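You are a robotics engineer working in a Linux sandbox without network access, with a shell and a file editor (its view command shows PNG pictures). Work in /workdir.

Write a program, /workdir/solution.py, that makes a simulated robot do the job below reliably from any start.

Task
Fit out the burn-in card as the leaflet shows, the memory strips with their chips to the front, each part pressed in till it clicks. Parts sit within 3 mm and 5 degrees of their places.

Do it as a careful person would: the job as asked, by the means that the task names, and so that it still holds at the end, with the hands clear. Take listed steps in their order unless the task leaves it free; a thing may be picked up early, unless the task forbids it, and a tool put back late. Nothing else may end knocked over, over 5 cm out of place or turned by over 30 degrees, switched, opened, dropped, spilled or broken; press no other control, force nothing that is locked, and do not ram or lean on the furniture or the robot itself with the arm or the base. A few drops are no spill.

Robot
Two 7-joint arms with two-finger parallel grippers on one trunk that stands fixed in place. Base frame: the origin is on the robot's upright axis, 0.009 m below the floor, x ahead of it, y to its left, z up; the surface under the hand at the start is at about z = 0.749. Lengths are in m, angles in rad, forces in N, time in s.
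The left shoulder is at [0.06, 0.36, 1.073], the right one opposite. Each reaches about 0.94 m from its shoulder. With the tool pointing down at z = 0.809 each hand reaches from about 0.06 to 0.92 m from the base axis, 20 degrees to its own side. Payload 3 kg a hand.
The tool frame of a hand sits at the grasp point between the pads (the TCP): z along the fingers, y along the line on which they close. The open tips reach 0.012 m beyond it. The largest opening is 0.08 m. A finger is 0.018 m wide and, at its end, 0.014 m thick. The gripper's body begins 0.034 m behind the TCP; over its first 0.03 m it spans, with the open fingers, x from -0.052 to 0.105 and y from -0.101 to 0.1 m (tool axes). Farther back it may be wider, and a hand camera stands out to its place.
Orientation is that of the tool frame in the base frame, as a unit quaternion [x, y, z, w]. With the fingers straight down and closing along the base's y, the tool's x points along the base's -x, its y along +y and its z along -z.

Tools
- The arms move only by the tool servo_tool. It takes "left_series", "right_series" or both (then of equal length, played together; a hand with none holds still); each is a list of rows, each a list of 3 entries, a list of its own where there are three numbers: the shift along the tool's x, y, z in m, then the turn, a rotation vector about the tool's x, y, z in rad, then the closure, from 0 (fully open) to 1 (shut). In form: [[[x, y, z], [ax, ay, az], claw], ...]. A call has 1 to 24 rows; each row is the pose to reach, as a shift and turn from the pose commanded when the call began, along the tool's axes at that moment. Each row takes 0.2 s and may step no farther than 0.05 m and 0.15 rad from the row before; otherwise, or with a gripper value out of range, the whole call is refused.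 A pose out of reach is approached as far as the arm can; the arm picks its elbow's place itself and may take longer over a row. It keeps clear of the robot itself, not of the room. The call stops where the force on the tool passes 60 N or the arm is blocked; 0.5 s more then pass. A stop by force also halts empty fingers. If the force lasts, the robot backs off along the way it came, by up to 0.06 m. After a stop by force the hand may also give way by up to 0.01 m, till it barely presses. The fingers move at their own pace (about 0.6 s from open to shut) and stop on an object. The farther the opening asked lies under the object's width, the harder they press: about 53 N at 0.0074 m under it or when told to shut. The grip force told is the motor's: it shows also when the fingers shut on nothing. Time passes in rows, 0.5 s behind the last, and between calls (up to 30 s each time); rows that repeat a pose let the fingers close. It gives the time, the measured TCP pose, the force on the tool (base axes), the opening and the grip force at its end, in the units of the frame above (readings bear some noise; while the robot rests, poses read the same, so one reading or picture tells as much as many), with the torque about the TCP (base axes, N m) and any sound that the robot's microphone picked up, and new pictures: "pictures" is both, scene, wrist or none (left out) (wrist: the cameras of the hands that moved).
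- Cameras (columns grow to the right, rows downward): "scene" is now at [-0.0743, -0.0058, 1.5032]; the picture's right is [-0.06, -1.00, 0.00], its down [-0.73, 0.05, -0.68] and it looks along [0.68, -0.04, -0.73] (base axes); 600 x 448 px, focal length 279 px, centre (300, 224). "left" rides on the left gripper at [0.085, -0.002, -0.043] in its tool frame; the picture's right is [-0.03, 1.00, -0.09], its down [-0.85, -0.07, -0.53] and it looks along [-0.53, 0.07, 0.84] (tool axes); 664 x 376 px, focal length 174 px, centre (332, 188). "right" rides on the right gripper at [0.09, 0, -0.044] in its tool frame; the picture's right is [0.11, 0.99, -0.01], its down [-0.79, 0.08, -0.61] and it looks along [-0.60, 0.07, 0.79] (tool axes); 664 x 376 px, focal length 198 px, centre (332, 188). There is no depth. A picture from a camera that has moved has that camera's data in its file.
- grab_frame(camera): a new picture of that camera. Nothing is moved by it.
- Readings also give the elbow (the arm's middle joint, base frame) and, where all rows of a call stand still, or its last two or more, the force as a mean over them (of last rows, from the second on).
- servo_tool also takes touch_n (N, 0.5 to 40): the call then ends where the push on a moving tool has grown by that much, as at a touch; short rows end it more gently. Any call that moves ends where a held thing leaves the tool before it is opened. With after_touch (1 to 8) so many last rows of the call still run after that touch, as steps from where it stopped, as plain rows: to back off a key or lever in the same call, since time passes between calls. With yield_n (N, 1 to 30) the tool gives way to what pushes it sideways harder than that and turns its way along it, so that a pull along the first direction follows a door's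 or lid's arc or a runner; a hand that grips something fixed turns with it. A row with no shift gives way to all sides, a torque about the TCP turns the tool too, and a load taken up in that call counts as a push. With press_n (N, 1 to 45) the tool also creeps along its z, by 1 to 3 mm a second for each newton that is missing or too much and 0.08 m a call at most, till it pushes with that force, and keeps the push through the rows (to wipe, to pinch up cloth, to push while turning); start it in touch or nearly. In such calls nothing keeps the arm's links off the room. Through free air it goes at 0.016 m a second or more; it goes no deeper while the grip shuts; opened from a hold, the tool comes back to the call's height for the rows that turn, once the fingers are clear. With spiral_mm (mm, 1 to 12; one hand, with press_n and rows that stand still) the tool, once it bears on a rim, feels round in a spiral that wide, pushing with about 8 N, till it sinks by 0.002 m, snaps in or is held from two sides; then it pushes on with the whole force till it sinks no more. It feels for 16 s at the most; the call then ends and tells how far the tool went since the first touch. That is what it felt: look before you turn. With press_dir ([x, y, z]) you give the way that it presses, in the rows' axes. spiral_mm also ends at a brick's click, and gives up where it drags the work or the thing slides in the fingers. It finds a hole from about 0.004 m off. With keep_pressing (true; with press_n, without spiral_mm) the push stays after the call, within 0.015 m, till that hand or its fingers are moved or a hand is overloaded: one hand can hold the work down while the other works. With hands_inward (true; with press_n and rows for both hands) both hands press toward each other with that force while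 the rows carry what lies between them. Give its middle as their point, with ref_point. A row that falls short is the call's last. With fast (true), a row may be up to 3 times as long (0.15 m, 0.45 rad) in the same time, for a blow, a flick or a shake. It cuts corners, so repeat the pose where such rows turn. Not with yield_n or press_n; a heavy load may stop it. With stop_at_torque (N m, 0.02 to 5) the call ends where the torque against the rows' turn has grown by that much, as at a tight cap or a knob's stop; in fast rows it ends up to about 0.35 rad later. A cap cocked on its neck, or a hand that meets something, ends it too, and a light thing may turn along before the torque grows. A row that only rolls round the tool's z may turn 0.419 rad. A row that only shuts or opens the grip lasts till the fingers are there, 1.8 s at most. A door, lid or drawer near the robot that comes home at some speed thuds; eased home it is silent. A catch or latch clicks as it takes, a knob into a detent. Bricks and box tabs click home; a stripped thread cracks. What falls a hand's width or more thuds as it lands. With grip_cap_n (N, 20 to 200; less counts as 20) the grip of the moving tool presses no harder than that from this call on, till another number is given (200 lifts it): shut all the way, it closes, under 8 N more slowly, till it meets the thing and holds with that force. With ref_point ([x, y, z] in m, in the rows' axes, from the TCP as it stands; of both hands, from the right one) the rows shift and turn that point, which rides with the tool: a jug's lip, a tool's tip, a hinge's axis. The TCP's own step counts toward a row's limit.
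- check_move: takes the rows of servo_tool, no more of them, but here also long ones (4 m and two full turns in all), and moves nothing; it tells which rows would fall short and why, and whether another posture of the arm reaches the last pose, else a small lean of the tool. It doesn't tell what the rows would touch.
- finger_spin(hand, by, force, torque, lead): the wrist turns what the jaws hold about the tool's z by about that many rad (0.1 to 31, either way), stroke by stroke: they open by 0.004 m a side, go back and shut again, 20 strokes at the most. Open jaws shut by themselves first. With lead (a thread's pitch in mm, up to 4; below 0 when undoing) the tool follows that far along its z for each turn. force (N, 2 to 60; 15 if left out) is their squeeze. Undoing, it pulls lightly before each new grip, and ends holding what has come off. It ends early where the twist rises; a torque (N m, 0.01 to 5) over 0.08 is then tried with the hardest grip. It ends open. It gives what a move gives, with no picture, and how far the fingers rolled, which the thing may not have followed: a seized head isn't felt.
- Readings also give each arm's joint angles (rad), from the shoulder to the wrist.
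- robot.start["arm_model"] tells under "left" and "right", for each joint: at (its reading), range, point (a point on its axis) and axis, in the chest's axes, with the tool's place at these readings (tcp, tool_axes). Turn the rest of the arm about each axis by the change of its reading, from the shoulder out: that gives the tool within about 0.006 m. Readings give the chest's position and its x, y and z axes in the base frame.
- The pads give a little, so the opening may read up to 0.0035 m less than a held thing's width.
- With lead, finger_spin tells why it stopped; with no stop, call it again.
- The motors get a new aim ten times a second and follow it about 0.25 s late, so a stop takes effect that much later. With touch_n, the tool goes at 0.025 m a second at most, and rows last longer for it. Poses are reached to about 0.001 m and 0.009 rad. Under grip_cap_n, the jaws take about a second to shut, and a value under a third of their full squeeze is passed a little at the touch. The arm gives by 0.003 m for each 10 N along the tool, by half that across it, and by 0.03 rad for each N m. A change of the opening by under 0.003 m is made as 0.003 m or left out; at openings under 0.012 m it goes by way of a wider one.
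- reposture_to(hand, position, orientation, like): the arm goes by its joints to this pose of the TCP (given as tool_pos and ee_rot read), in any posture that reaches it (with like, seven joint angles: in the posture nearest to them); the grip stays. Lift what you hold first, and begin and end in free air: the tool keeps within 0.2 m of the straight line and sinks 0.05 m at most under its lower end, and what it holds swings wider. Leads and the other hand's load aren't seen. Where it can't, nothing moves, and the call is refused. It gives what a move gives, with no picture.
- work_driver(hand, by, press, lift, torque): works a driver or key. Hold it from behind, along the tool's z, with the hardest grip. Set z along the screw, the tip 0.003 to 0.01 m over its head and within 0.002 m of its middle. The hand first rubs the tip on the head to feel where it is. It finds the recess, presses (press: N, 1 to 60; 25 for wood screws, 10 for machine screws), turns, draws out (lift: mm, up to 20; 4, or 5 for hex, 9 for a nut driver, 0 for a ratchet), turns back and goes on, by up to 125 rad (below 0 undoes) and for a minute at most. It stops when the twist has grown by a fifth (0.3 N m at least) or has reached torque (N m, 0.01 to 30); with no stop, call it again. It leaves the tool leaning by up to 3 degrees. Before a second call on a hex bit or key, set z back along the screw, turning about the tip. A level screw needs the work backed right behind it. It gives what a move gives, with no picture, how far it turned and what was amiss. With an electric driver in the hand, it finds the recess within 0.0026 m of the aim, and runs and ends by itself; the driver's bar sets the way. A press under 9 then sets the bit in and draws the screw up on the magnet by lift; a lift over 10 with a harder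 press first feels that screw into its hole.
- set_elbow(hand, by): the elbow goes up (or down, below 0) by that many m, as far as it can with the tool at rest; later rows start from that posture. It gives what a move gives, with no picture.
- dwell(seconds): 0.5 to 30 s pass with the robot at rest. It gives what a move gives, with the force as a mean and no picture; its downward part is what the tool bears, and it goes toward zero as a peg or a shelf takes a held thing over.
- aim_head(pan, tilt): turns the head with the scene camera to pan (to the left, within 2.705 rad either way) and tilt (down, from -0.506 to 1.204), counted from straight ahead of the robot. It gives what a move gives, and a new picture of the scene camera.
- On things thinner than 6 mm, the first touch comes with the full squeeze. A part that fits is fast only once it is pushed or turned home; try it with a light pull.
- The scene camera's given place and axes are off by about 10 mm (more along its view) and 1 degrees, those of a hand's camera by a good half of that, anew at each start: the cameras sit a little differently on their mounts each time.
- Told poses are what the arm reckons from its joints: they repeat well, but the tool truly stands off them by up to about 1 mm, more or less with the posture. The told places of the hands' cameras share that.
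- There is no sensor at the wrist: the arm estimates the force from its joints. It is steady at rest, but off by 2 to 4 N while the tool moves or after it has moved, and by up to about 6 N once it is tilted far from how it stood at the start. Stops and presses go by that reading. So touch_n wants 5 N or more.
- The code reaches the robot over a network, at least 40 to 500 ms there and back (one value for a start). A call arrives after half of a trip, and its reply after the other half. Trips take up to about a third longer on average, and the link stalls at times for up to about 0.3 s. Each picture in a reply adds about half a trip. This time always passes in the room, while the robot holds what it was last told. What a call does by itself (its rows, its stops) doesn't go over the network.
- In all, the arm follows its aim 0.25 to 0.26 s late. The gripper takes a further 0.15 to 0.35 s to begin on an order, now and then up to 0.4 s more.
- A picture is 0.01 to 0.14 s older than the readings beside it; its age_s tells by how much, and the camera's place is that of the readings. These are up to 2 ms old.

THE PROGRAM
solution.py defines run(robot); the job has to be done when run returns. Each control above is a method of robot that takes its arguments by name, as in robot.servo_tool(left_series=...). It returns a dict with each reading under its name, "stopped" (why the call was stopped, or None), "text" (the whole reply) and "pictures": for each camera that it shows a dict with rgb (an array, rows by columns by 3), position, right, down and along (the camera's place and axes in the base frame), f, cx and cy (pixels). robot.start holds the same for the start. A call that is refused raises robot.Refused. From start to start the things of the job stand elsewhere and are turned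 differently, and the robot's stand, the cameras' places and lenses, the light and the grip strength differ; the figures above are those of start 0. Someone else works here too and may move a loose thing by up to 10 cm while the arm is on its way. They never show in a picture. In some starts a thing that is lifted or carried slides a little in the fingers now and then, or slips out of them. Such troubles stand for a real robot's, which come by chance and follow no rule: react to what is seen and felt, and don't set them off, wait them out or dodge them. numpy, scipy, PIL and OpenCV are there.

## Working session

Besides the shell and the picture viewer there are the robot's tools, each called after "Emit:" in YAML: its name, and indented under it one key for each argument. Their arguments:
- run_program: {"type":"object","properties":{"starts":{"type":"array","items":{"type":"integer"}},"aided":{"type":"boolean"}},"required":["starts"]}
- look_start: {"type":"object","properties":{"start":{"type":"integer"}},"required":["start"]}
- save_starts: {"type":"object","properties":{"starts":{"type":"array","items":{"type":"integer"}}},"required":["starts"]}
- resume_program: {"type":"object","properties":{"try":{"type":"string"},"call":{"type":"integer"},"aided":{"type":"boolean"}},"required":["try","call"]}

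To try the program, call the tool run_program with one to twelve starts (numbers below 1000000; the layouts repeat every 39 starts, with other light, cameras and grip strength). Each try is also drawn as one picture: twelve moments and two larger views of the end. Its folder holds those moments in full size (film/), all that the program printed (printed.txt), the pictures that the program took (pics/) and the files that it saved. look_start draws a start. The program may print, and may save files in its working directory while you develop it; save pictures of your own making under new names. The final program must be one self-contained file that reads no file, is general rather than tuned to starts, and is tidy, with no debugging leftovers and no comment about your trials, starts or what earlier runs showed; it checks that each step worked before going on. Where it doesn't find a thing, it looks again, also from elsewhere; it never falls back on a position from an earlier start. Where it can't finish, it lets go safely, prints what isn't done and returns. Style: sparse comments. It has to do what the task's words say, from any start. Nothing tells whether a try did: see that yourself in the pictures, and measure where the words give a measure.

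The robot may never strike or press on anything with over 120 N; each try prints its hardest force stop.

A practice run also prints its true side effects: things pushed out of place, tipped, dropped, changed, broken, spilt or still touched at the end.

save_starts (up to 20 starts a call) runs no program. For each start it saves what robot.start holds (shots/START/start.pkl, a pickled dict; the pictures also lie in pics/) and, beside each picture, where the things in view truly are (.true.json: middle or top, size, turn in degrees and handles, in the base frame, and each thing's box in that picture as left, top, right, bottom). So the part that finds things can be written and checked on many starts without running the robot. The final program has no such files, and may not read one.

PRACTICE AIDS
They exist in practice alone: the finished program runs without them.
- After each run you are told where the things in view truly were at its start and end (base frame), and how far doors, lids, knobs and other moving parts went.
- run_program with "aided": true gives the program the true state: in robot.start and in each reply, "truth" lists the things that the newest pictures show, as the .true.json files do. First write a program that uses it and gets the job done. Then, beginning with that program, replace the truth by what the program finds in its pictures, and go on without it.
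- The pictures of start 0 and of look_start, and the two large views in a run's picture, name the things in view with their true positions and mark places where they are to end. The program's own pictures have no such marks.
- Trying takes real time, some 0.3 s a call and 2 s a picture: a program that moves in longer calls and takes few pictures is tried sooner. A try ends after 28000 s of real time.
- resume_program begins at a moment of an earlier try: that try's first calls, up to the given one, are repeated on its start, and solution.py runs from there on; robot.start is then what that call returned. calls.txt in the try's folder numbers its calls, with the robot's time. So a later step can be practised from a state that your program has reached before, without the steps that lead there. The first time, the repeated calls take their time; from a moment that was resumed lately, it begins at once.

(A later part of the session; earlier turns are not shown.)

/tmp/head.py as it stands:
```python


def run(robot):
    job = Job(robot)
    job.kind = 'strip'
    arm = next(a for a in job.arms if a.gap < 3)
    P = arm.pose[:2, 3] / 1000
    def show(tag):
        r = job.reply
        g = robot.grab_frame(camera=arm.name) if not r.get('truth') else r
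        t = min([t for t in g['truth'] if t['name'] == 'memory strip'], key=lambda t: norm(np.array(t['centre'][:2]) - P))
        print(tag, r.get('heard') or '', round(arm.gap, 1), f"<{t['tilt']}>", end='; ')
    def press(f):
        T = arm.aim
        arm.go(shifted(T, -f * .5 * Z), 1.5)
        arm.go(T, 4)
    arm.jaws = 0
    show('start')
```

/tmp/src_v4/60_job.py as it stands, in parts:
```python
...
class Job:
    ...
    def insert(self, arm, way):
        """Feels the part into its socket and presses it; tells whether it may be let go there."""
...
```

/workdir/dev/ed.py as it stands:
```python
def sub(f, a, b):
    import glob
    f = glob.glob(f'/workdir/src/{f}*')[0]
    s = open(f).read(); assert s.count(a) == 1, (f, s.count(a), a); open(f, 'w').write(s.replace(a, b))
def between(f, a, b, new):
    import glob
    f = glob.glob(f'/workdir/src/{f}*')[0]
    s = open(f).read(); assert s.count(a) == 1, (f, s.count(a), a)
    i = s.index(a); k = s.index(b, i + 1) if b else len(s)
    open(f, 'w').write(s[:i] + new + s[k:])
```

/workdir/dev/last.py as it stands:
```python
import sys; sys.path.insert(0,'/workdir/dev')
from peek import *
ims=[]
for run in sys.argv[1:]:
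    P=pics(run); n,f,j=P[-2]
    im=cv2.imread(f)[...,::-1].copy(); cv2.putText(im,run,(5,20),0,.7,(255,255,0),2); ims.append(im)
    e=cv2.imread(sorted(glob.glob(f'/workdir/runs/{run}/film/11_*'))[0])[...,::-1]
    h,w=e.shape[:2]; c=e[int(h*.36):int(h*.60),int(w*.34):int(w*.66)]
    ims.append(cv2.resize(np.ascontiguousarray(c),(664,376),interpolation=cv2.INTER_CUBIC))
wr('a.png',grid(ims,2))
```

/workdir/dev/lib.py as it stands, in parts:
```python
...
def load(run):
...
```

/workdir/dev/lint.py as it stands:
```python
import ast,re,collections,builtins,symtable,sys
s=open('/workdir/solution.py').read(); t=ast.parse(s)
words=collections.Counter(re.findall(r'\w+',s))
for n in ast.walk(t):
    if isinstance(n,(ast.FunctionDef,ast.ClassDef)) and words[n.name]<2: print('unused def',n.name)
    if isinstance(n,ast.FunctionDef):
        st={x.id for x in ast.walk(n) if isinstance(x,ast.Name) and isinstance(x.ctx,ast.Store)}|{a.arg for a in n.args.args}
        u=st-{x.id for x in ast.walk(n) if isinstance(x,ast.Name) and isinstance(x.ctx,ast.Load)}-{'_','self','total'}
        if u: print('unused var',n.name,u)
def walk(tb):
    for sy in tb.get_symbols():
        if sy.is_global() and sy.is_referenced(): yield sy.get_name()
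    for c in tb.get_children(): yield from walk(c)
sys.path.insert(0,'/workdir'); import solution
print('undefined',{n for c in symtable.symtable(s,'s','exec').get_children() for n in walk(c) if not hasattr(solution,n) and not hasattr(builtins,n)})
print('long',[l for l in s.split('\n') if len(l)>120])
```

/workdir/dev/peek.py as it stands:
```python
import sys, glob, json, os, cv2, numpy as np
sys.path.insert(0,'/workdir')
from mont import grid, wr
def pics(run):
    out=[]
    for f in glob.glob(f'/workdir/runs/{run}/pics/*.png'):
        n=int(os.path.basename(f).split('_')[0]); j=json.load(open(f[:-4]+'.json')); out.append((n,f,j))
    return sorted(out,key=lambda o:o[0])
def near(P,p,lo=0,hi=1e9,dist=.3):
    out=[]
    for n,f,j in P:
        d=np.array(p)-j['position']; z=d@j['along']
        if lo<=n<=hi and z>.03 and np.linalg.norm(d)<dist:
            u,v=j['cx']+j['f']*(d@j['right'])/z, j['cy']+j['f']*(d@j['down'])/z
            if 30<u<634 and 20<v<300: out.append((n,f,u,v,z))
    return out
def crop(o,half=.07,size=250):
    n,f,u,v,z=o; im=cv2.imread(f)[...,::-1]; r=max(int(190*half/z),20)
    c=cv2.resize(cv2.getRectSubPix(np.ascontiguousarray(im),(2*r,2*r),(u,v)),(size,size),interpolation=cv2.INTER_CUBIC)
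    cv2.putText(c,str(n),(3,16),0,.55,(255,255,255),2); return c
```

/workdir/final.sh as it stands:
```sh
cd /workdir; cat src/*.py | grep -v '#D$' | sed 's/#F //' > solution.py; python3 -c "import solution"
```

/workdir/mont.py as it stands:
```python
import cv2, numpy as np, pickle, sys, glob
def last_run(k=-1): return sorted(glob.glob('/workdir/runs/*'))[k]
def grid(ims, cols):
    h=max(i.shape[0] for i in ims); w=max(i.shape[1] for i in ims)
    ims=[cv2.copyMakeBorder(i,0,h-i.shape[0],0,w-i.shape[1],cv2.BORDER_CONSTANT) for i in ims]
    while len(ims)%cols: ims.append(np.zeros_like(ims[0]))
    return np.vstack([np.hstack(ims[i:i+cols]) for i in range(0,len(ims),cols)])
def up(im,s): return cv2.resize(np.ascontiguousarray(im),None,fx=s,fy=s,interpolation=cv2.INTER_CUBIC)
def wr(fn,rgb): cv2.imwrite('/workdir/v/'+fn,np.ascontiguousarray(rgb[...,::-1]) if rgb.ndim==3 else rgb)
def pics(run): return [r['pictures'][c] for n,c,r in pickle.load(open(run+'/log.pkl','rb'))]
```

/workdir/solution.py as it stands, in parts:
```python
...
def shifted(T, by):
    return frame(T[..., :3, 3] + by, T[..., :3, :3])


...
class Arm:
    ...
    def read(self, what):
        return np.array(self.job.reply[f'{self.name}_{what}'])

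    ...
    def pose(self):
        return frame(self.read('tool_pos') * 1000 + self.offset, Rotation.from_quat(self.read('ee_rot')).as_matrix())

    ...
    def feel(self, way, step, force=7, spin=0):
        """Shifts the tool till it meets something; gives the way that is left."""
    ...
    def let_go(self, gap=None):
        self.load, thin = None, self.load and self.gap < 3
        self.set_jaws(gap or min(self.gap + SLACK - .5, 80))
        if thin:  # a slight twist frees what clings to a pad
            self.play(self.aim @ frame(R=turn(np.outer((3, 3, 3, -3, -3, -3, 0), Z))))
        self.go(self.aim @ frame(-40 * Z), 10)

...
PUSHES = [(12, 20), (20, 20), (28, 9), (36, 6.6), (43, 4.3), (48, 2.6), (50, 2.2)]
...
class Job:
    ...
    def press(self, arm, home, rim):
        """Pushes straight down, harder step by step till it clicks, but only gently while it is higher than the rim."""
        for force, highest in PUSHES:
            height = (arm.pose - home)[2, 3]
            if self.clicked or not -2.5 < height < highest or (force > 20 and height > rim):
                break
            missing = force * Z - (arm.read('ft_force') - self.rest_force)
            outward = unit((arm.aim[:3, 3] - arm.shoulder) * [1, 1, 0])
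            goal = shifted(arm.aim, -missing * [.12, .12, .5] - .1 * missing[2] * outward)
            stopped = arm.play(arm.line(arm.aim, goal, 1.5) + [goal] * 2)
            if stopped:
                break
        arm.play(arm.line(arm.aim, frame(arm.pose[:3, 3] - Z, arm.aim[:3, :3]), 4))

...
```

View /workdir/v/a.png

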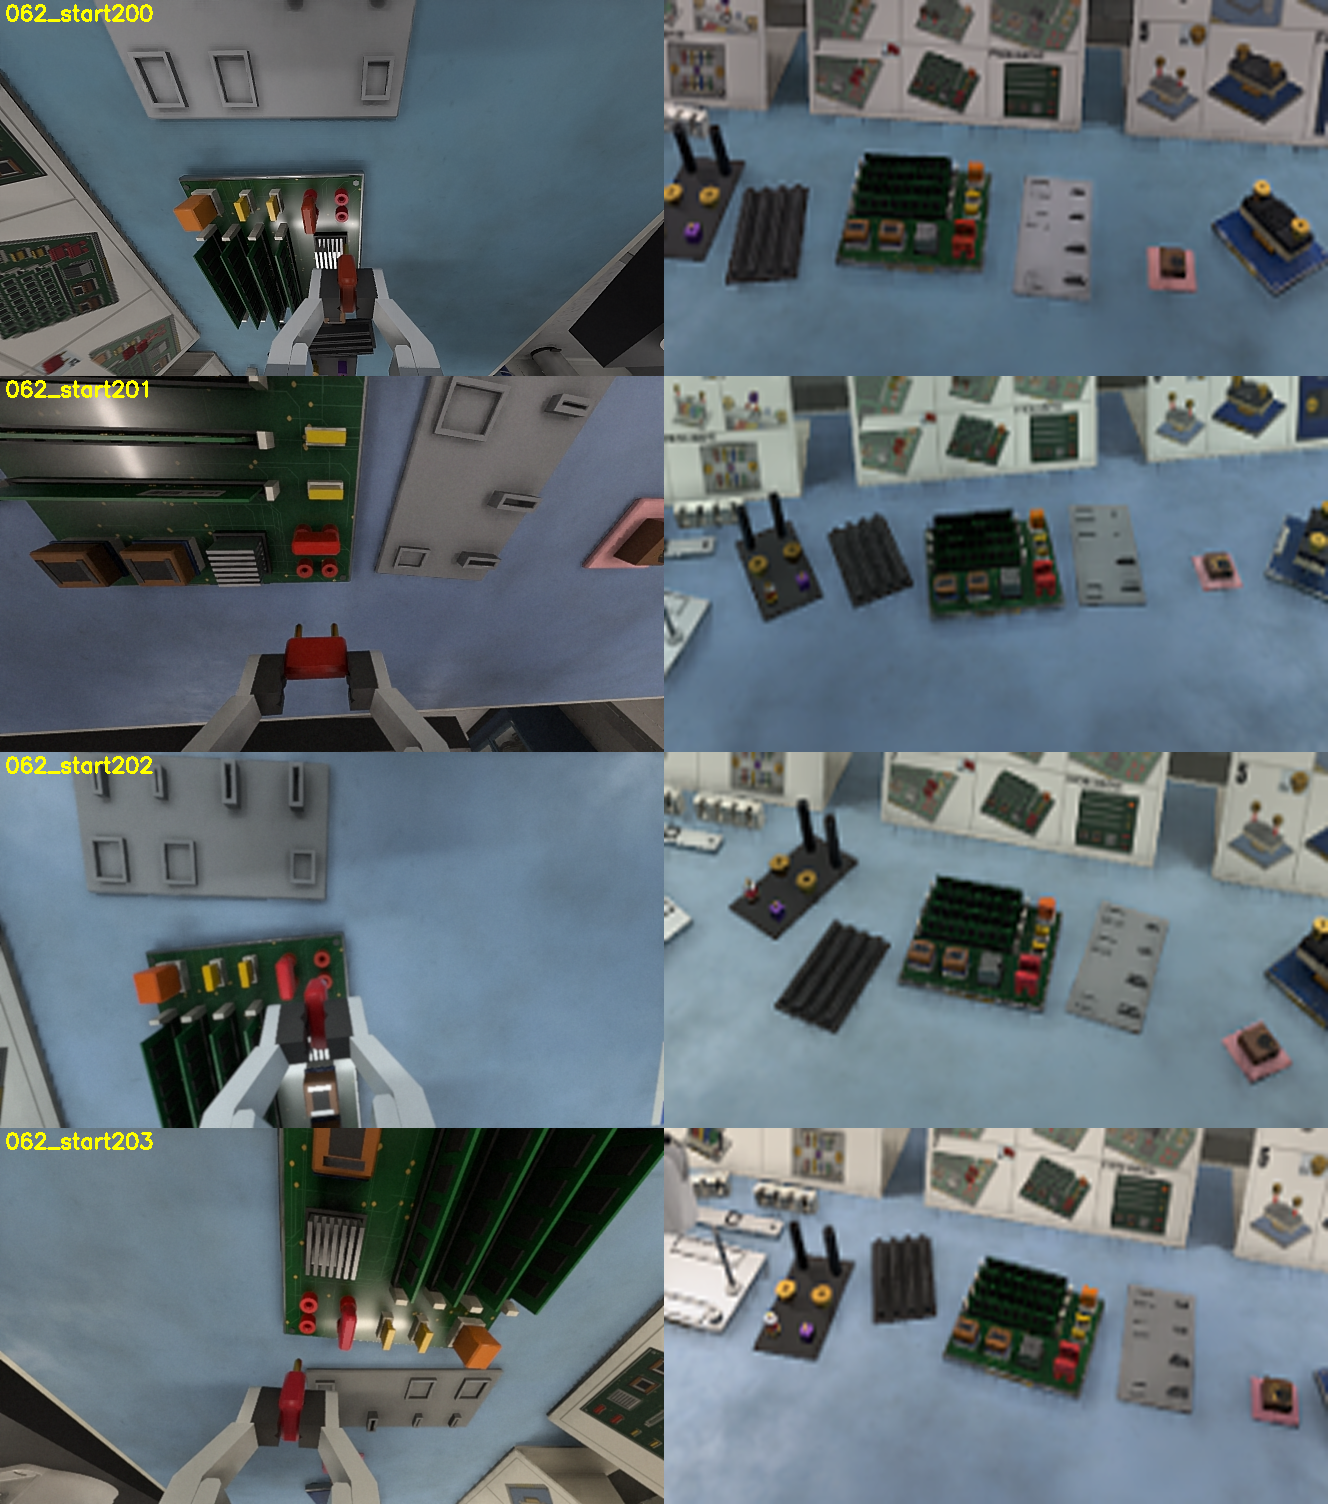

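```bash
cd /workdir && python3 - <<'E'
import sys; sys.path.insert(0,'dev')
from peek import *
P={n:j for n,f,j in pics('062_start201')}
L=[l.split() for l in open('runs/062_start201/calls.txt')]
out=[]
for a,b in zip(L[150:450],L[151:451]):
    n=int(b[0]); s=f"{n}{b[3][0]}{float(b[1])-float(a[1]):.1f}"
    out.append(s)
print(' '.join(out))
print([(n,np.round(np.array(j['position'])*1000).astype(int).tolist()) for n,j in P.items() if 120<n<380])
E
```

```text
152g0.2 153c0.4 154s5.7 155s1.0 156g0.2 157s1.6 158g0.3 159c0.4 160s5.6 161s1.5 162g0.3 163s1.5 164g0.3 165c7.1 166s4.4 167g0.2 168s1.5 169g0.3 170c0.4 171s4.8 172g0.2 173s1.5 174g0.3 175c0.4 176s4.3 177g0.3 178s1.5 179g0.2 180c2.6 181s5.7 182s2.3 183g0.3 184s1.5 185g0.3 186c0.3 187s5.6 188s1.2 189g0.2 190s1.5 191g0.3 192c0.4 193s5.6 194s1.5 195g0.3 196s1.5 197g0.3 198c1.9 199s3.0 200g0.2 201s1.5 202g0.3 203c0.3 204s5.6 205s1.2 206g0.2 207s1.5 208g0.3 209c0.4 210s5.5 211g0.3 212s1.5 213g0.3 214c6.9 215s2.4 216g0.3 217s1.5 218g0.3 219c0.4 220s5.5 221s1.2 222g0.2 223s1.5 224g0.2 225c0.5 226s5.6 227g0.2 228s1.5 229g0.3 230c22.1 231s2.6 232g0.3 233s1.4 234g0.3 235c0.4 236s5.6 237s1.2 238g0.3 239s1.5 240g0.2 241c0.4 242s5.6 243g0.3 244s1.5 245g0.2 246c7.3 247s5.6 248s2.2 249c0.2 250s5.4 251g0.2 252s1.5 253g0.3 254c0.4 255s5.1 256g0.3 257s1.5 258g0.2 259c0.3 260s4.8 261g0.4 262s1.4 263g0.3 264c2.5 265s5.8 266s2.3 267g0.3 268c0.4 269s5.6 270s1.6 271g0.3 272c5.1 273s5.1 274g0.3 275s1.3 276s2.3 277s3.4 278s1.6 279s4.1 280s2.1 281g0.2 282c0.5 283s4.0 284g0.3 285s3.1 286g0.3 287s1.6 288s1.2 289s2.8 290s2.0 291s2.0 292s1.8 293s2.2 294s0.9 295s1.4 296s2.2 297s2.1 298c0.5 299s3.4 300s1.9 301g0.3 302s1.5 303g0.2 304c0.4 305s5.2 306g0.3 307s1.4 308g0.3 309c0.4 310s4.7 311g0.3 312s1.5 313g0.3 314c2.4 315s5.6 316s2.5 317g0.3 318c0.4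 319s5.5 320s1.6 321g0.2 322c3.5 323s5.2 324g0.2 325s1.3 326s2.4 327s3.2 328s1.4 329s4.2 330s1.9 331g0.3 332c0.5 333s3.9 334g0.3 335s3.1 336g0.3 337s1.7 338s1.2 339s2.6 340s2.0 341s2.0 342s0.9 343s1.4 344s2.2 345s1.8 346c0.4 347s3.4 348s2.0 349g0.2 350s1.5 351g0.3 352c0.4 353s5.2 354g0.2 355s1.5 356g0.3 357c0.3 358s4.8 359g0.3 360s1.5 361g0.2 362c2.5 363s5.6 364s2.5 365g0.3 366c0.4 367s5.6 368s1.1 369g0.3 370c2.6 371s4.8 372s1.8 373g0.2 374s1.3 375s2.4 376s2.8 377s1.5 378s4.2 379s1.7 380g0.3 381c0.5 382s4.0 383g0.2 384s3.3 385g0.2 386s1.9 387s1.2 388s3.2 389s1.2 390s0.9 391s1.4 392s2.2 393s2.0 394c0.4 395s3.3 396s2.0 397g0.3 398s1.5 399g0.2 400c0.4 401s5.1 402g0.3 403s1.5 404g0.2 405c0.4 406s4.8 407g0.2 408s1.5 409g0.3 410c2.5 411s5.5 412s2.4 413g0.2 414c0.4 415s5.6 416s1.1 417g0.3 418c1.5 419s5.0 420g0.2 421s1.3 422s2.4 423s3.0 424s1.6 425s4.2 426s1.7 427g0.3 428c0.5 429s3.5 430g0.3 431s3.4 432g0.2 433s2.0 434s1.2 435s3.4 436s1.8 437s1.6 438s1.9 439s1.2 440s1.4 441s2.2 442s2.0 443c0.6 444s4.4 445c0.3 446s5.2 447g0.2 448s1.5 449g0.3 450c0.3 451s4.8
[(121, [543, -431, 975]), (124, [856, -411, 975]), (126, [818, -426, 976]), (130, [691, -249, 976]), (132, [654, -233, 975]), (136, [865, -239, 975]), (138, [836, -266, 975]), (141, [801, -32, 971]), (143, [778, -65, 970]), (152, [793, 83, 970]), (154, [818, 51, 970]), (157, [779, 301, 975]), (159, [815, 286, 974]), (163, [577, 274, 975]), (165, [617, 268, 974]), (168, [515, 97, 974]), (170, [554, 84, 974]), (178, [854, -18, 903]), (180, [854, -42, 903]), (184, [749, -97, 882]), (186, [734, -77, 882]), (191, [907, -3, 894]), (193, [916, -28, 894]), (197, [842, -172, 901]), (199, [822, -189, 901]), (202, [766, -243, 852]), (204, [746, -226, 853]), (207, [751, -101, 853]), (210, [765, -79, 853]), (214, [874, -97, 901]), (216, [865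, -122, 901]), (221, [764, -120, 853]), (223, [756, -96, 853]), (227, [915, -81, 894]), (229, [923, -105, 894]), (233, [864, -10, 903]), (235, [860, -35, 903]), (239, [731, -70, 884]), (241, [718, -47, 884]), (244, [813, 17, 896]), (247, [799, -5, 896]), (250, [868, -20, 901]), (252, [863, -44, 901]), (257, [733, -76, 882]), (259, [721, -53, 883]), (262, [818, 9, 894]), (264, [803, -13, 894]), (268, [869, -17, 902]), (270, [866, -42, 901]), (274, [739, -83, 882]), (276, [726, -62, 882]), (279, [816, 8, 894]), (282, [804, -15, 894]), (288, [741, 191, 922]), (291, [767, 188, 922]), (294, [658, 186, 898]), (296, [658, 212, 898]), (299, [760, 293, 874]), (301, [786, 289, 873]), (306, [743, 109, 888]), (310, [694, 259, 887]), (313, [812, 258, 845]), (321, [812, 258, 845]), (324, [768, 112, 865]), (326, [769, 112, 827]), (342, [742, 191, 921]), (344, [766, 183, 922]), (347, [659, 200, 898]), (350, [664, 226, 898]), (353, [778, 288, 872]), (355, [803, 279, 872]), (359, [742, 99, 888]), (363, [702, 252, 886]), (367, [819, 236, 842]), (374, [818, 237, 843]), (377, [742, 109, 864]), (379, [743, 109, 827])]
```

```bash
cd /workdir/dev && python3 - <<'E'
from ed import *
sub('60', """        for force, highest in PUSHES:
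            height = (arm.pose - home)[2, 3]
            if self.clicked or not -2.5 < height < highest or (force > 20 and height > rim):
                break
""", """        for force, highest in PUSHES:
            height, last = (arm.pose - home)[2, 3], self.clicked  # what clicks short of home gets one more push
            if not (1 if last else -2.5) < height < highest or (force > 20 and height > rim):
                break
""")
sub('60', """            if stopped:
                break
""", """            if stopped or last:
                break
""")
E
cd .. && bash final.sh && cat /tmp/head.py >> solution.py && cat >> solution.py <<'E'
    def tell(tag):
        print('\n', tag, job.clicked, round(arm.pose[2, 3], 1), [(t['centre'], t['tilt']) for t in job.reply['truth'] if t['name'] == 'memory strip'])
    home = shifted(arm.aim, -(6.8 * .98 + 4) * Z)
    job.rest_force = arm.read('ft_force')
    arm.feel((home - arm.aim)[2, 3] * Z, 1)
    tell(f'touch {home[2, 3]:.1f}')
    job.press(arm, home, np.inf)
    tell('pressed')
    arm.let_go()
    tell('free')
E
```

```text
(no output)
```

Emit:
resume_program:
  try: "062_start201"
  call: 387
  aided: true

```text
start 201: the program ran to its end; ended at 705 s after 7 calls; force stops 0; side effects: none; picture: runs/063_start201/film.png
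truly, at the start (base frame, m): memory strip middle [0.719, 0.22, 0.761], turned -158.0 degrees; memory strip middle [0.728, 0.198, 0.761], turned -158.0 degrees; memory strip middle [0.737, 0.177, 0.761], turned -158.0 degrees; memory strip middle [0.745, 0.155, 0.761], turned -158.0 degrees; flash carrier middle [0.863, -0.011, 0.751], turned -128.0 degrees; flash carrier middle [0.815, -0.305, 0.751], turned 8.0 degrees; heat sink middle [0.708, -0.3, 0.751], turned -3.0 degrees; orange relay middle [0.53, -0.14, 0.748], turned 37.0 degrees; blade fuse middle [0.87, -0.092, 0.742], turned 180.0 degrees; blade fuse middle [0.841, -0.164, 0.748], turned 142.0 degrees; bias link middle [0.76, -0.307, 0.745], turned -13.0 degrees; bias link middle [0.546, -0.071, 0.745], turned 107.0 degrees; cube sensor middle [0.679, 0.282, 0.757], turned -62.0 degrees; memory strip holder middle [0.733, 0.186, 0.748], turned -68.0 degrees; round sensor middle [0.655, 0.326, 0.761], turned -62.0 degrees; clamp thumb nut middle [0.729, 0.306, 0.755], turned -62.0 degrees
truly, at the end (base frame, m): memory strip middle [0.775, 0.02, 0.771], turned -84.0 degrees; memory strip middle [0.751, 0.018, 0.771], turned -84.0 degrees; memory strip middle [0.726, 0.015, 0.771], turned -84.0 degrees; memory strip middle [0.746, 0.156, 0.761], turned -157.0 degrees; flash carrier middle [0.863, -0.011, 0.751], turned -128.0 degrees; flash carrier middle [0.815, -0.305, 0.751], turned 8.0 degrees; heat sink middle [0.708, -0.3, 0.751], turned -3.0 degrees; orange relay middle [0.53, -0.14, 0.748], turned 37.0 degrees; blade fuse middle [0.87, -0.092, 0.742], turned 180.0 degrees; blade fuse middle [0.841, -0.164, 0.748], turned 142.0 degrees; bias link middle [0.76, -0.307, 0.745], turned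 -13.0 degrees; bias link middle [0.546, -0.071, 0.745], turned 107.0 degrees; burn-in card middle [0.71, -0.009, 0.757], turned -84.0 degrees; memory strip holder middle [0.733, 0.187, 0.748], turned -67.0 degrees; plug holder middle [0.741, -0.194, 0.748], turned -90.0 degrees; socket thumb nut middle [0.686, -0.503, 0.803], turned -31.0 degrees
start  1.7 <1>; 
 touch 784.4 True 785.9 [([0.775, 0.02, 0.771], 1), ([0.751, 0.018, 0.771], 1), ([0.726, 0.015, 0.772], 1), ([0.746, 0.156, 0.761], 4)]

 pressed True 785.0 [([0.775, 0.02, 0.771], 0), ([0.751, 0.018, 0.771], 1), ([0.726, 0.015, 0.771], 1), ([0.746, 0.156, 0.761], 4)]

 free True 822.9 [([0.775, 0.02, 0.771], 0), ([0.751, 0.018, 0.771], 1), ([0.726, 0.015, 0.771], 1), ([0.746, 0.156, 0.761], 4)]
```

```bash
cd /workdir && bash final.sh && python3 dev/lint.py && cp -r src /tmp/src_v5 && cp solution.py /tmp/solution_v5.py && head -30 solution.py && grep -n "#" solution.py | cut -c1-150 && grep -n "print\|open(\|log(\|keep(\|pickle\|truth" solution.py
```

```text
undefined set()
long []
"""Fits out the burn-in card. Lengths are in mm, angles in degrees, poses are 4 x 4 matrices."""
import contextlib
import copy
import itertools
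from collections import namedtuple
from functools import cached_property, lru_cache

import cv2
import numpy as np
from scipy import ndimage
from scipy.spatial import ConvexHull
from scipy.spatial.transform import Rotation

X, Y, Z = np.eye(3)
CORNERS = np.array(list(itertools.product((-1, 1), repeat=3)))
norm = np.linalg.norm
SIGHTS = np.array([v / norm(v) for v in itertools.product(range(-3, 4), repeat=3) if max(np.abs(v)) == 3])


class Trouble(Exception):
    """A step didn't work out."""


# ---------------------------------------------------------------- geometry

def unit(v):
    return v / (norm(v, axis=-1, keepdims=True) + 1e-12)


def turn(vector):
24:# ---------------------------------------------------------------- geometry
202:# ---------------------------------------------------------------- the things, at their nominal size
215:# A part's z points away from its socket; its origin is the middle of its body.
237:# The leaflet's steps: part, and the middle of each socket's mouth in the card's frame (z from its board).
244:# Heights over the mat of the card's board and of the middle of a strip in its rack.
246:# How far each part goes into its socket, and the size of the body by which it is held.
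286:# ---------------------------------------------------------------- pictures
398:# ---------------------------------------------------------------- finding the card
473:# ---------------------------------------------------------------- what is in the way
552:# ---------------------------------------------------------------- finding the parts
938:# ---------------------------------------------------------------- the bench
1051:        if self.is_ramp(shape, T):  # drawn uphill, it tips flat
1083:# ---------------------------------------------------------------- ways to hold a part
1131:        if half[1] < 1.5:  # a strip leans if it is held above its chips, or with the pads' middle on their top edge
1239:# ---------------------------------------------------------------- the arms
1450:        if thin:  # a slight twist frees what clings to a pad
1522:# ---------------------------------------------------------------- the job
1524:# The hand's twist, tilt and distance for each calibration picture.
1527:# Spots to survey, and offsets at which to feel for a socket, in the card's frame.
1531:# Forces of the pushes, each with the greatest height from which a part may be let shoot home under it.
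1533:# What it costs a plan to change hands, to lay the part down on the way, and to drag it first.
1582:    # ------------------------------------------------------------ looking
1698:            elif 'rack' in bench.stands:  # strays come first, before fitted strips bar the way to them
1762:    # ------------------------------------------------------------ planning
1901:    # ------------------------------------------------------------ handling
1965:        if grounded and left:  # the hand backs off after a touch
2033:        if taker.gap > width + .6:  # it has closed on the giver's fingers
2078:        # A strip's slot has a wide, tight funnel: it wants a push, not a search.
2095:            height, last = (arm.pose - home)[2, 3], self.clicked  # what clicks short of home gets one more push
344:        r, g, b = cv2.split(np.log((cv2.blur(self.rgb, (3, 3)) + 5.) / (self.camera.mat + 5)))
561:    r, g, b = np.moveaxis(np.log(rgb + 14 + .25 * rgb.max(-1, keepdims=True)), -1, 0)
562:    bins = (r - g + 1) / .07, (g - b + 1) / .07, (np.log(rgb.mean(-1) + 14) - 2.6) / .14
597:        odds.append(np.log(np.clip(own / usual, least, 10)))
912:    differs = (abs(np.log(before.smooth() / after.smooth())).max(2) > .1) * before.bare * after.open
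2251:                print(f'Setback with the {self.kind}: {trouble}.')
2268:    print(f'Not fitted: {", ".join(left)}.' if left else 'All parts have clicked in.')
```

```bash
cd /workdir && ls v | head -40; ls shots | wc -l; python3 - <<'E'
import glob,json,cv2,numpy as np,sys
sys.path.insert(0,'.')
from mont import grid,wr
ims=[]
for d in sorted(glob.glob('shots/*'),key=lambda d:int(d.split('/')[1]))[:40]:
    f=glob.glob(d+'/pics/*scene.png')[0]; T=json.load(open(f.replace('.png','.true.json')))
    T=T if isinstance(T,list) else next(v for v in T.values() if isinstance(v,list))
    t=[t for t in T if t.get('name')=='burn-in card leaflet']
    if not t: continue
    b=next(v for k,v in t[0].items() if 'box' in k); l,u,r,w=[int(x) for x in b]
    ims.append(cv2.resize(cv2.imread(f)[max(u,0):w,l:r,::-1],(220,170),interpolation=cv2.INTER_CUBIC))
wr('a.png',grid(ims,7)); print(len(ims))
E
```

```text
a.png
b.png
t.png
20Traceback (most recent call last):
  File "<stdin>", line 12, in <module>
  File "/workdir/mont.py", line 4, in grid
    h=max(i.shape[0] for i in ims); w=max(i.shape[1] for i in ims)
ValueError: max() iterable argument is empty
```

View /workdir/v/a.png

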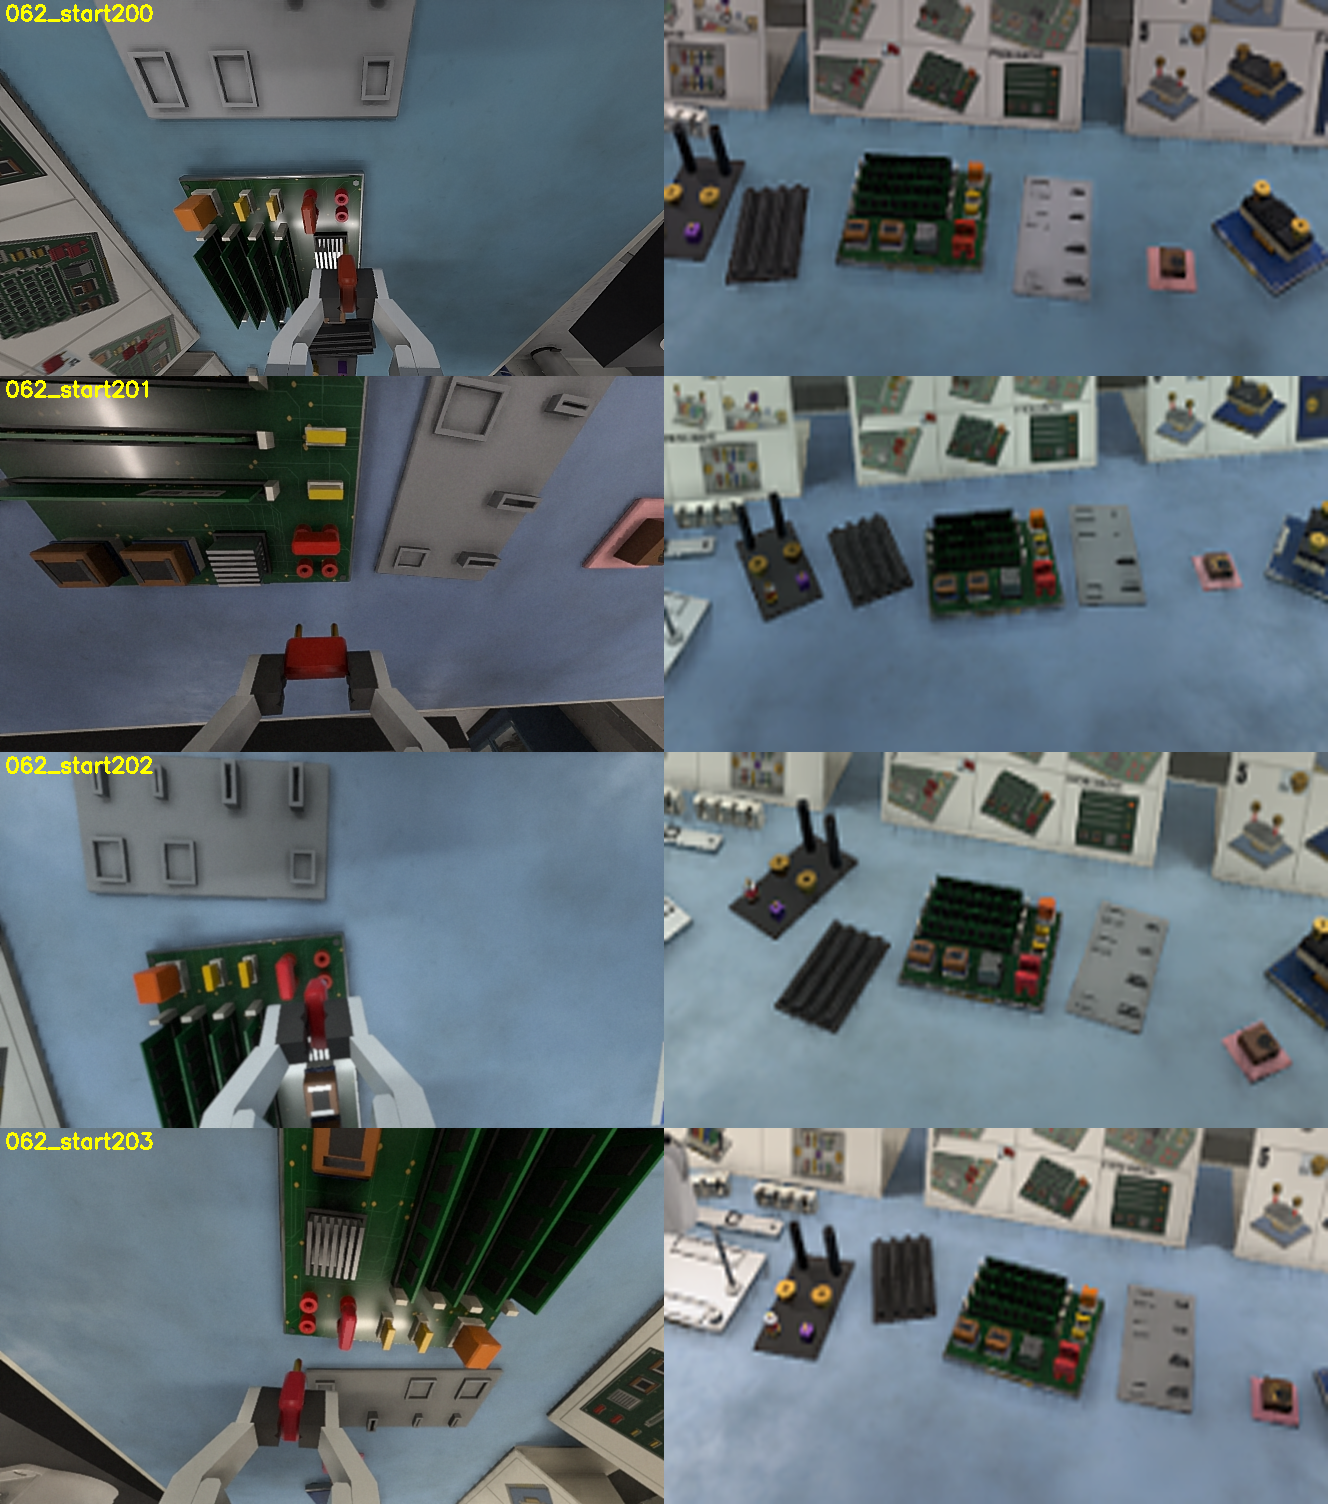

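```bash
cd /workdir && python3 - <<'E'
import glob,json,cv2,numpy as np,sys
sys.path.insert(0,'.')
from mont import grid,wr
seen={}
for f in sorted(glob.glob('runs/*/pics/000_scene.png')): seen[int(f.split('start')[1].split('/')[0])]=f
ims=[]
for n in sorted(seen)[-30:]:
    f=seen[n]; j=json.load(open(f.replace('.png','.json')))
    d=np.array([1.0,.0,.87])-j['position']; z=d@j['along']; u=int(j['cx']+j['f']*(d@j['right'])/z); v=int(j['cy']+j['f']*(d@j['down'])/z)
    im=cv2.resize(cv2.imread(f)[max(v-34,0):v+36,u-55:u+55,::-1],(264,168),interpolation=cv2.INTER_CUBIC); cv2.putText(im,str(n),(2,14),0,.5,(255,255,0),1); ims.append(im)
wr('b.png',grid(ims,6)); print(len(ims))
E
```

```text
30
```

View /workdir/v/b.png

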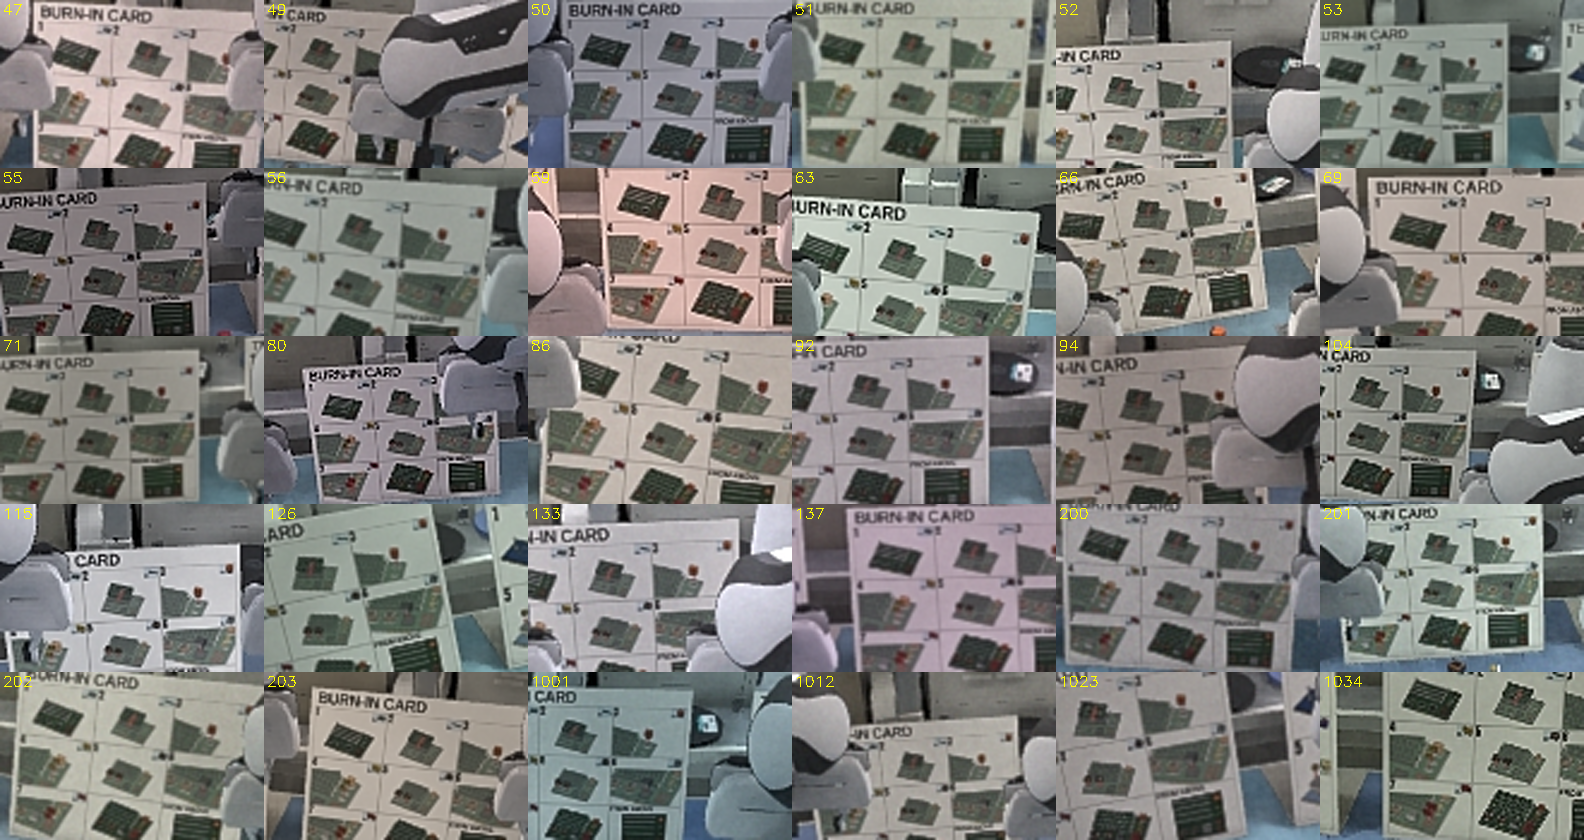

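Emit:
run_program:
  starts: [204,205,206,207]

```text
start 204: the program ran to its end; ended at 1680 s after 982 calls; force stops 0; side effects: none; picture: runs/064_start204/film.png
truly, at the start (base frame, m): memory strip middle [0.672, 0.262, 0.754], turned 20.0 degrees; memory strip middle [0.693, 0.237, 0.754], turned 21.0 degrees; memory strip middle [0.701, 0.215, 0.754], turned 21.0 degrees; memory strip middle [0.71, 0.193, 0.754], turned 21.0 degrees; flash carrier middle [0.654, -0.164, 0.749], turned -24.0 degrees; flash carrier middle [0.488, -0.054, 0.743], turned 94.0 degrees; heat sink middle [0.878, -0.201, 0.743], turned 113.0 degrees; orange relay middle [0.576, -0.11, 0.74], turned 25.0 degrees; blade fuse middle [0.741, -0.228, 0.734], turned -59.0 degrees; blade fuse middle [0.576, -0.286, 0.734], turned 162.0 degrees; bias link middle [0.671, -0.226, 0.739], turned -123.0 degrees; bias link middle [0.846, 0.025, 0.737], turned 35.0 degrees; cube sensor middle [0.554, 0.327, 0.749], turned -87.0 degrees; clamp thumb nut middle [0.613, 0.328, 0.747], turned -87.0 degrees; spacer sleeve middle [0.675, 0.333, 0.775], turned -87.0 degrees; round sensor middle [0.551, 0.381, 0.753], turned -87.0 degrees
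truly, at the end (base frame, m): memory strip middle [0.762, 0.08, 0.763], turned -76.0 degrees; memory strip middle [0.69, 0.062, 0.763], turned -75.0 degrees; memory strip middle [0.714, 0.068, 0.763], turned -76.0 degrees; memory strip middle [0.738, 0.074, 0.763], turned -76.0 degrees; flash carrier middle [0.633, 0.102, 0.759], turned -76.0 degrees; flash carrier middle [0.645, 0.054, 0.759], turned 104.0 degrees; heat sink middle [0.657, 0.006, 0.759], turned 104.0 degrees; orange relay middle [0.779, -0.023, 0.762], turned -75.0 degrees; blade fuse middle [0.717, -0.039, 0.757], turned 105.0 degrees; blade fuse middle [0.742, -0.033, 0.757], turned -75.0 degrees; bias link middle [0.685, -0.041, 0.76], turned 104.0 degrees; bias link middle [0.658, -0.048, 0.76], turned 105.0 degrees; fixture plate middle [0.488, 0.55, 0.786], turned -48.0 degrees; round sensor middle [0.551, 0.381, 0.753], turned -87.0 degrees; clamp thumb nut middle [0.61, 0.386, 0.747], turned -87.0 degrees; clamp bar middle [0.65, 0.549, 0.741], turned -83.0 degrees
Setback with the link: it has to be laid in the open first.
Setback with the flash: it wasn't found where a hand can take it.
All parts have clicked in.

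start 205: the program ran to its end; ended at 1602 s after 1006 calls; force stops 1, the hardest at 80 N; side effects: none; picture: runs/064_start205/film.png
truly, at the start (base frame, m): memory strip middle [0.64, 0.42, 0.755], turned -152.0 degrees; memory strip middle [0.651, 0.399, 0.755], turned -152.0 degrees; memory strip middle [0.663, 0.378, 0.755], turned -152.0 degrees; memory strip middle [0.674, 0.357, 0.755], turned -152.0 degrees; flash carrier middle [0.454, 0.157, 0.744], turned 54.0 degrees; flash carrier middle [0.799, -0.132, 0.744], turned -162.0 degrees; heat sink middle [0.762, 0.189, 0.744], turned 163.0 degrees; orange relay middle [0.751, 0.004, 0.741], turned 11.0 degrees; blade fuse middle [0.727, -0.111, 0.741], turned 49.0 degrees; blade fuse middle [0.479, -0.006, 0.736], turned -165.0 degrees; bias link middle [0.655, 0.024, 0.738], turned -63.0 degrees; bias link middle [0.508, -0.051, 0.741], turned -161.0 degrees; plug holder middle [0.628, -0.077, 0.741], turned -79.0 degrees; cube sensor middle [0.508, 0.447, 0.751], turned -71.0 degrees; round sensor middle [0.491, 0.498, 0.754], turned -71.0 degrees; clamp thumb nut middle [0.565, 0.465, 0.748], turned -71.0 degrees
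truly, at the end (base frame, m): memory strip middle [0.615, 0.185, 0.764], turned -70.0 degrees; memory strip middle [0.591, 0.177, 0.764], turned -70.0 degrees; memory strip middle [0.638, 0.194, 0.764], turned -69.0 degrees; memory strip middle [0.661, 0.203, 0.764], turned -69.0 degrees; flash carrier middle [0.547, 0.164, 0.76], turned 110.0 degrees; flash carrier middle [0.529, 0.211, 0.76], turned -70.0 degrees; heat sink middle [0.564, 0.118, 0.76], turned 110.0 degrees; orange relay middle [0.689, 0.102, 0.763], turned -69.0 degrees; bias link middle [0.571, 0.064, 0.761], turned -70.0 degrees; clamp thumb nut middle [0.546, 0.519, 0.748], turned -71.0 degrees; cube sensor middle [0.508, 0.447, 0.751], turned -71.0 degrees; spacer sleeve middle [0.605, 0.538, 0.776], turned -71.0 degrees; clamp thumb nut middle [0.565, 0.465, 0.748], turned -71.0 degrees; spacer sleeve middle [0.623, 0.485, 0.776], turned -71.0 degrees; socket thumb nut middle [0.633, -0.411, 0.801], turned -74.0 degrees; peg board middle [0.556, 0.492, 0.744], turned -71.0 degrees
Setback with the relay: it has to be laid in the open first.
Setback with the link: it wasn't found where a hand can take it.
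All parts have clicked in.

start 206: the program ran to its end; ended at 1789 s after 1053 calls; force stops 0; side effects: none; picture: runs/064_start206/film.png
truly, at the start (base frame, m): memory strip middle [0.692, 0.255, 0.77], turned -166.0 degrees; memory strip middle [0.698, 0.232, 0.77], turned -166.0 degrees; memory strip middle [0.703, 0.209, 0.77], turned -166.0 degrees; memory strip middle [0.725, 0.182, 0.77], turned -167.0 degrees; flash carrier middle [0.779, -0.225, 0.76], turned -166.0 degrees; flash carrier middle [0.571, 0.019, 0.76], turned 144.0 degrees; heat sink middle [0.701, -0.131, 0.766], turned -172.0 degrees; orange relay middle [0.662, -0.235, 0.76], turned 1.0 degrees; blade fuse middle [0.813, -0.293, 0.751], turned 163.0 degrees; blade fuse middle [0.913, -0.137, 0.751], turned -49.0 degrees; bias link middle [0.65, -0.133, 0.76], turned -168.0 degrees; bias link middle [0.53, -0.13, 0.753], turned -69.0 degrees; cube sensor middle [0.564, 0.321, 0.765], turned -76.0 degrees; clamp thumb nut middle [0.618, 0.333, 0.763], turned -76.0 degrees; round sensor middle [0.552, 0.37, 0.769], turned -76.0 degrees; scorched contact block middle [0.736, -0.321, 0.763], turned -54.0 degrees
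truly, at the end (base frame, m): memory strip middle [0.698, 0.036, 0.78], turned -77.0 degrees; memory strip middle [0.746, 0.047, 0.78], turned -77.0 degrees; memory strip middle [0.722, 0.041, 0.78], turned -77.0 degrees; memory strip middle [0.771, 0.052, 0.78], turned -77.0 degrees; flash carrier middle [0.641, 0.078, 0.776], turned 103.0 degrees; flash carrier middle [0.652, 0.03, 0.776], turned 103.0 degrees; heat sink middle [0.663, -0.019, 0.776], turned 103.0 degrees; orange relay middle [0.785, -0.052, 0.779], turned -77.0 degrees; bias link middle [0.663, -0.073, 0.777], turned 103.0 degrees; fixture plate middle [0.536, 0.535, 0.802], turned -37.0 degrees; round sensor middle [0.552, 0.37, 0.769], turned -76.0 degrees; clamp thumb nut middle [0.605, 0.385, 0.763], turned -76.0 degrees; spacer sleeve middle [0.662, 0.398, 0.788], turned -76.0 degrees; peg board middle [0.612, 0.359, 0.759], turned -76.0 degrees; clamp bar middle [0.681, 0.547, 0.757], turned -77.0 degrees; clamp thumb nut middle [0.618, 0.333, 0.763], turned -76.0 degrees
Setback with the fuse: it had to be drawn into the open first.
Setback with the fuse: it has to be laid in the open first.
Setback with the flash: it wasn't found where a hand can take it.
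All parts have clicked in.

start 207: the program ran to its end; ended at 1924 s after 1030 calls; force stops 0; side effects: none; picture: runs/064_start207/film.png
truly, at the start (base frame, m): memory strip middle [0.676, 0.298, 0.762], turned -11.0 degrees; memory strip middle [0.671, 0.275, 0.762], turned -11.0 degrees; memory strip middle [0.666, 0.251, 0.762], turned -11.0 degrees; memory strip middle [0.662, 0.228, 0.762], turned -11.0 degrees; flash carrier middle [0.804, 0.095, 0.752], turned 45.0 degrees; flash carrier middle [0.817, 0.012, 0.752], turned 78.0 degrees; heat sink middle [0.842, -0.174, 0.752], turned 134.0 degrees; orange relay middle [0.719, -0.181, 0.755], turned -170.0 degrees; blade fuse middle [0.553, 0.021, 0.743], turned -139.0 degrees; blade fuse middle [0.599, -0.246, 0.743], turned 8.0 degrees; bias link middle [0.833, -0.044, 0.745], turned -53.0 degrees; bias link middle [0.495, -0.031, 0.745], turned -34.0 degrees; cube sensor middle [0.585, 0.367, 0.758], turned -83.0 degrees; clamp thumb nut middle [0.642, 0.371, 0.755], turned -83.0 degrees; spacer sleeve middle [0.7, 0.379, 0.781], turned -83.0 degrees; memory strip holder middle [0.669, 0.264, 0.749], turned -101.0 degrees
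truly, at the end (base frame, m): memory strip middle [0.695, 0.079, 0.772], turned -83.0 degrees; memory strip middle [0.671, 0.076, 0.772], turned -83.0 degrees; memory strip middle [0.72, 0.082, 0.772], turned -83.0 degrees; memory strip middle [0.745, 0.085, 0.772], turned -83.0 degrees; flash carrier middle [0.618, 0.125, 0.767], turned 97.0 degrees; flash carrier middle [0.624, 0.075, 0.767], turned -83.0 degrees; heat sink middle [0.63, 0.026, 0.767], turned -83.0 degrees; orange relay middle [0.748, -0.02, 0.771], turned 97.0 degrees; blade fuse middle [0.684, -0.027, 0.766], turned 97.0 degrees; blade fuse middle [0.71, -0.024, 0.766], turned -81.0 degrees; bias link middle [0.624, -0.028, 0.768], turned 97.0 degrees; bias link middle [0.652, -0.025, 0.768], turned 97.0 degrees; fixture plate middle [0.547, 0.583, 0.793], turned -32.0 degrees; socket thumb nut middle [0.688, -0.473, 0.801], turned -66.0 degrees; pressure plate middle [0.673, -0.44, 0.789], turned -66.0 degrees; clamp thumb nut middle [0.636, 0.426, 0.755], turned -83.0 degrees
Setback with the strip: its holder came along with it.
Setback with the link: it can't be fitted as it is held.
All parts have clicked in.
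```

```bash
cd /workdir && cmp solution.py /tmp/solution_v5.py && python3 dev/last.py 064_start205 064_start206 && cat runs/064_start205/printed.txt && python3 - <<'E'
import sys; sys.path.insert(0,'dev')
from peek import *
L=[l.split() for l in open('runs/064_start205/calls.txt')]
print([ ' '.join(l) for l in L if len(l)>4 or l[3] not in('servo_tool','grab_frame','check_move')])
E
```

```text
Setback with the relay: it has to be laid in the open first.
Setback with the link: it wasn't found where a hand can take it.
All parts have clicked in.
['432 681.5 s reposture_to', '459 726.9 s reposture_to', '478 762.4 s reposture_to', '522 830.6 s reposture_to', '547 874.7 s reposture_to', '596 951.8 s reposture_to', '702 1131.0 s reposture_to', '805 1287.9 s reposture_to', '980 1554.3 s reposture_to', '1006 1601.8 s reposture_to']
```

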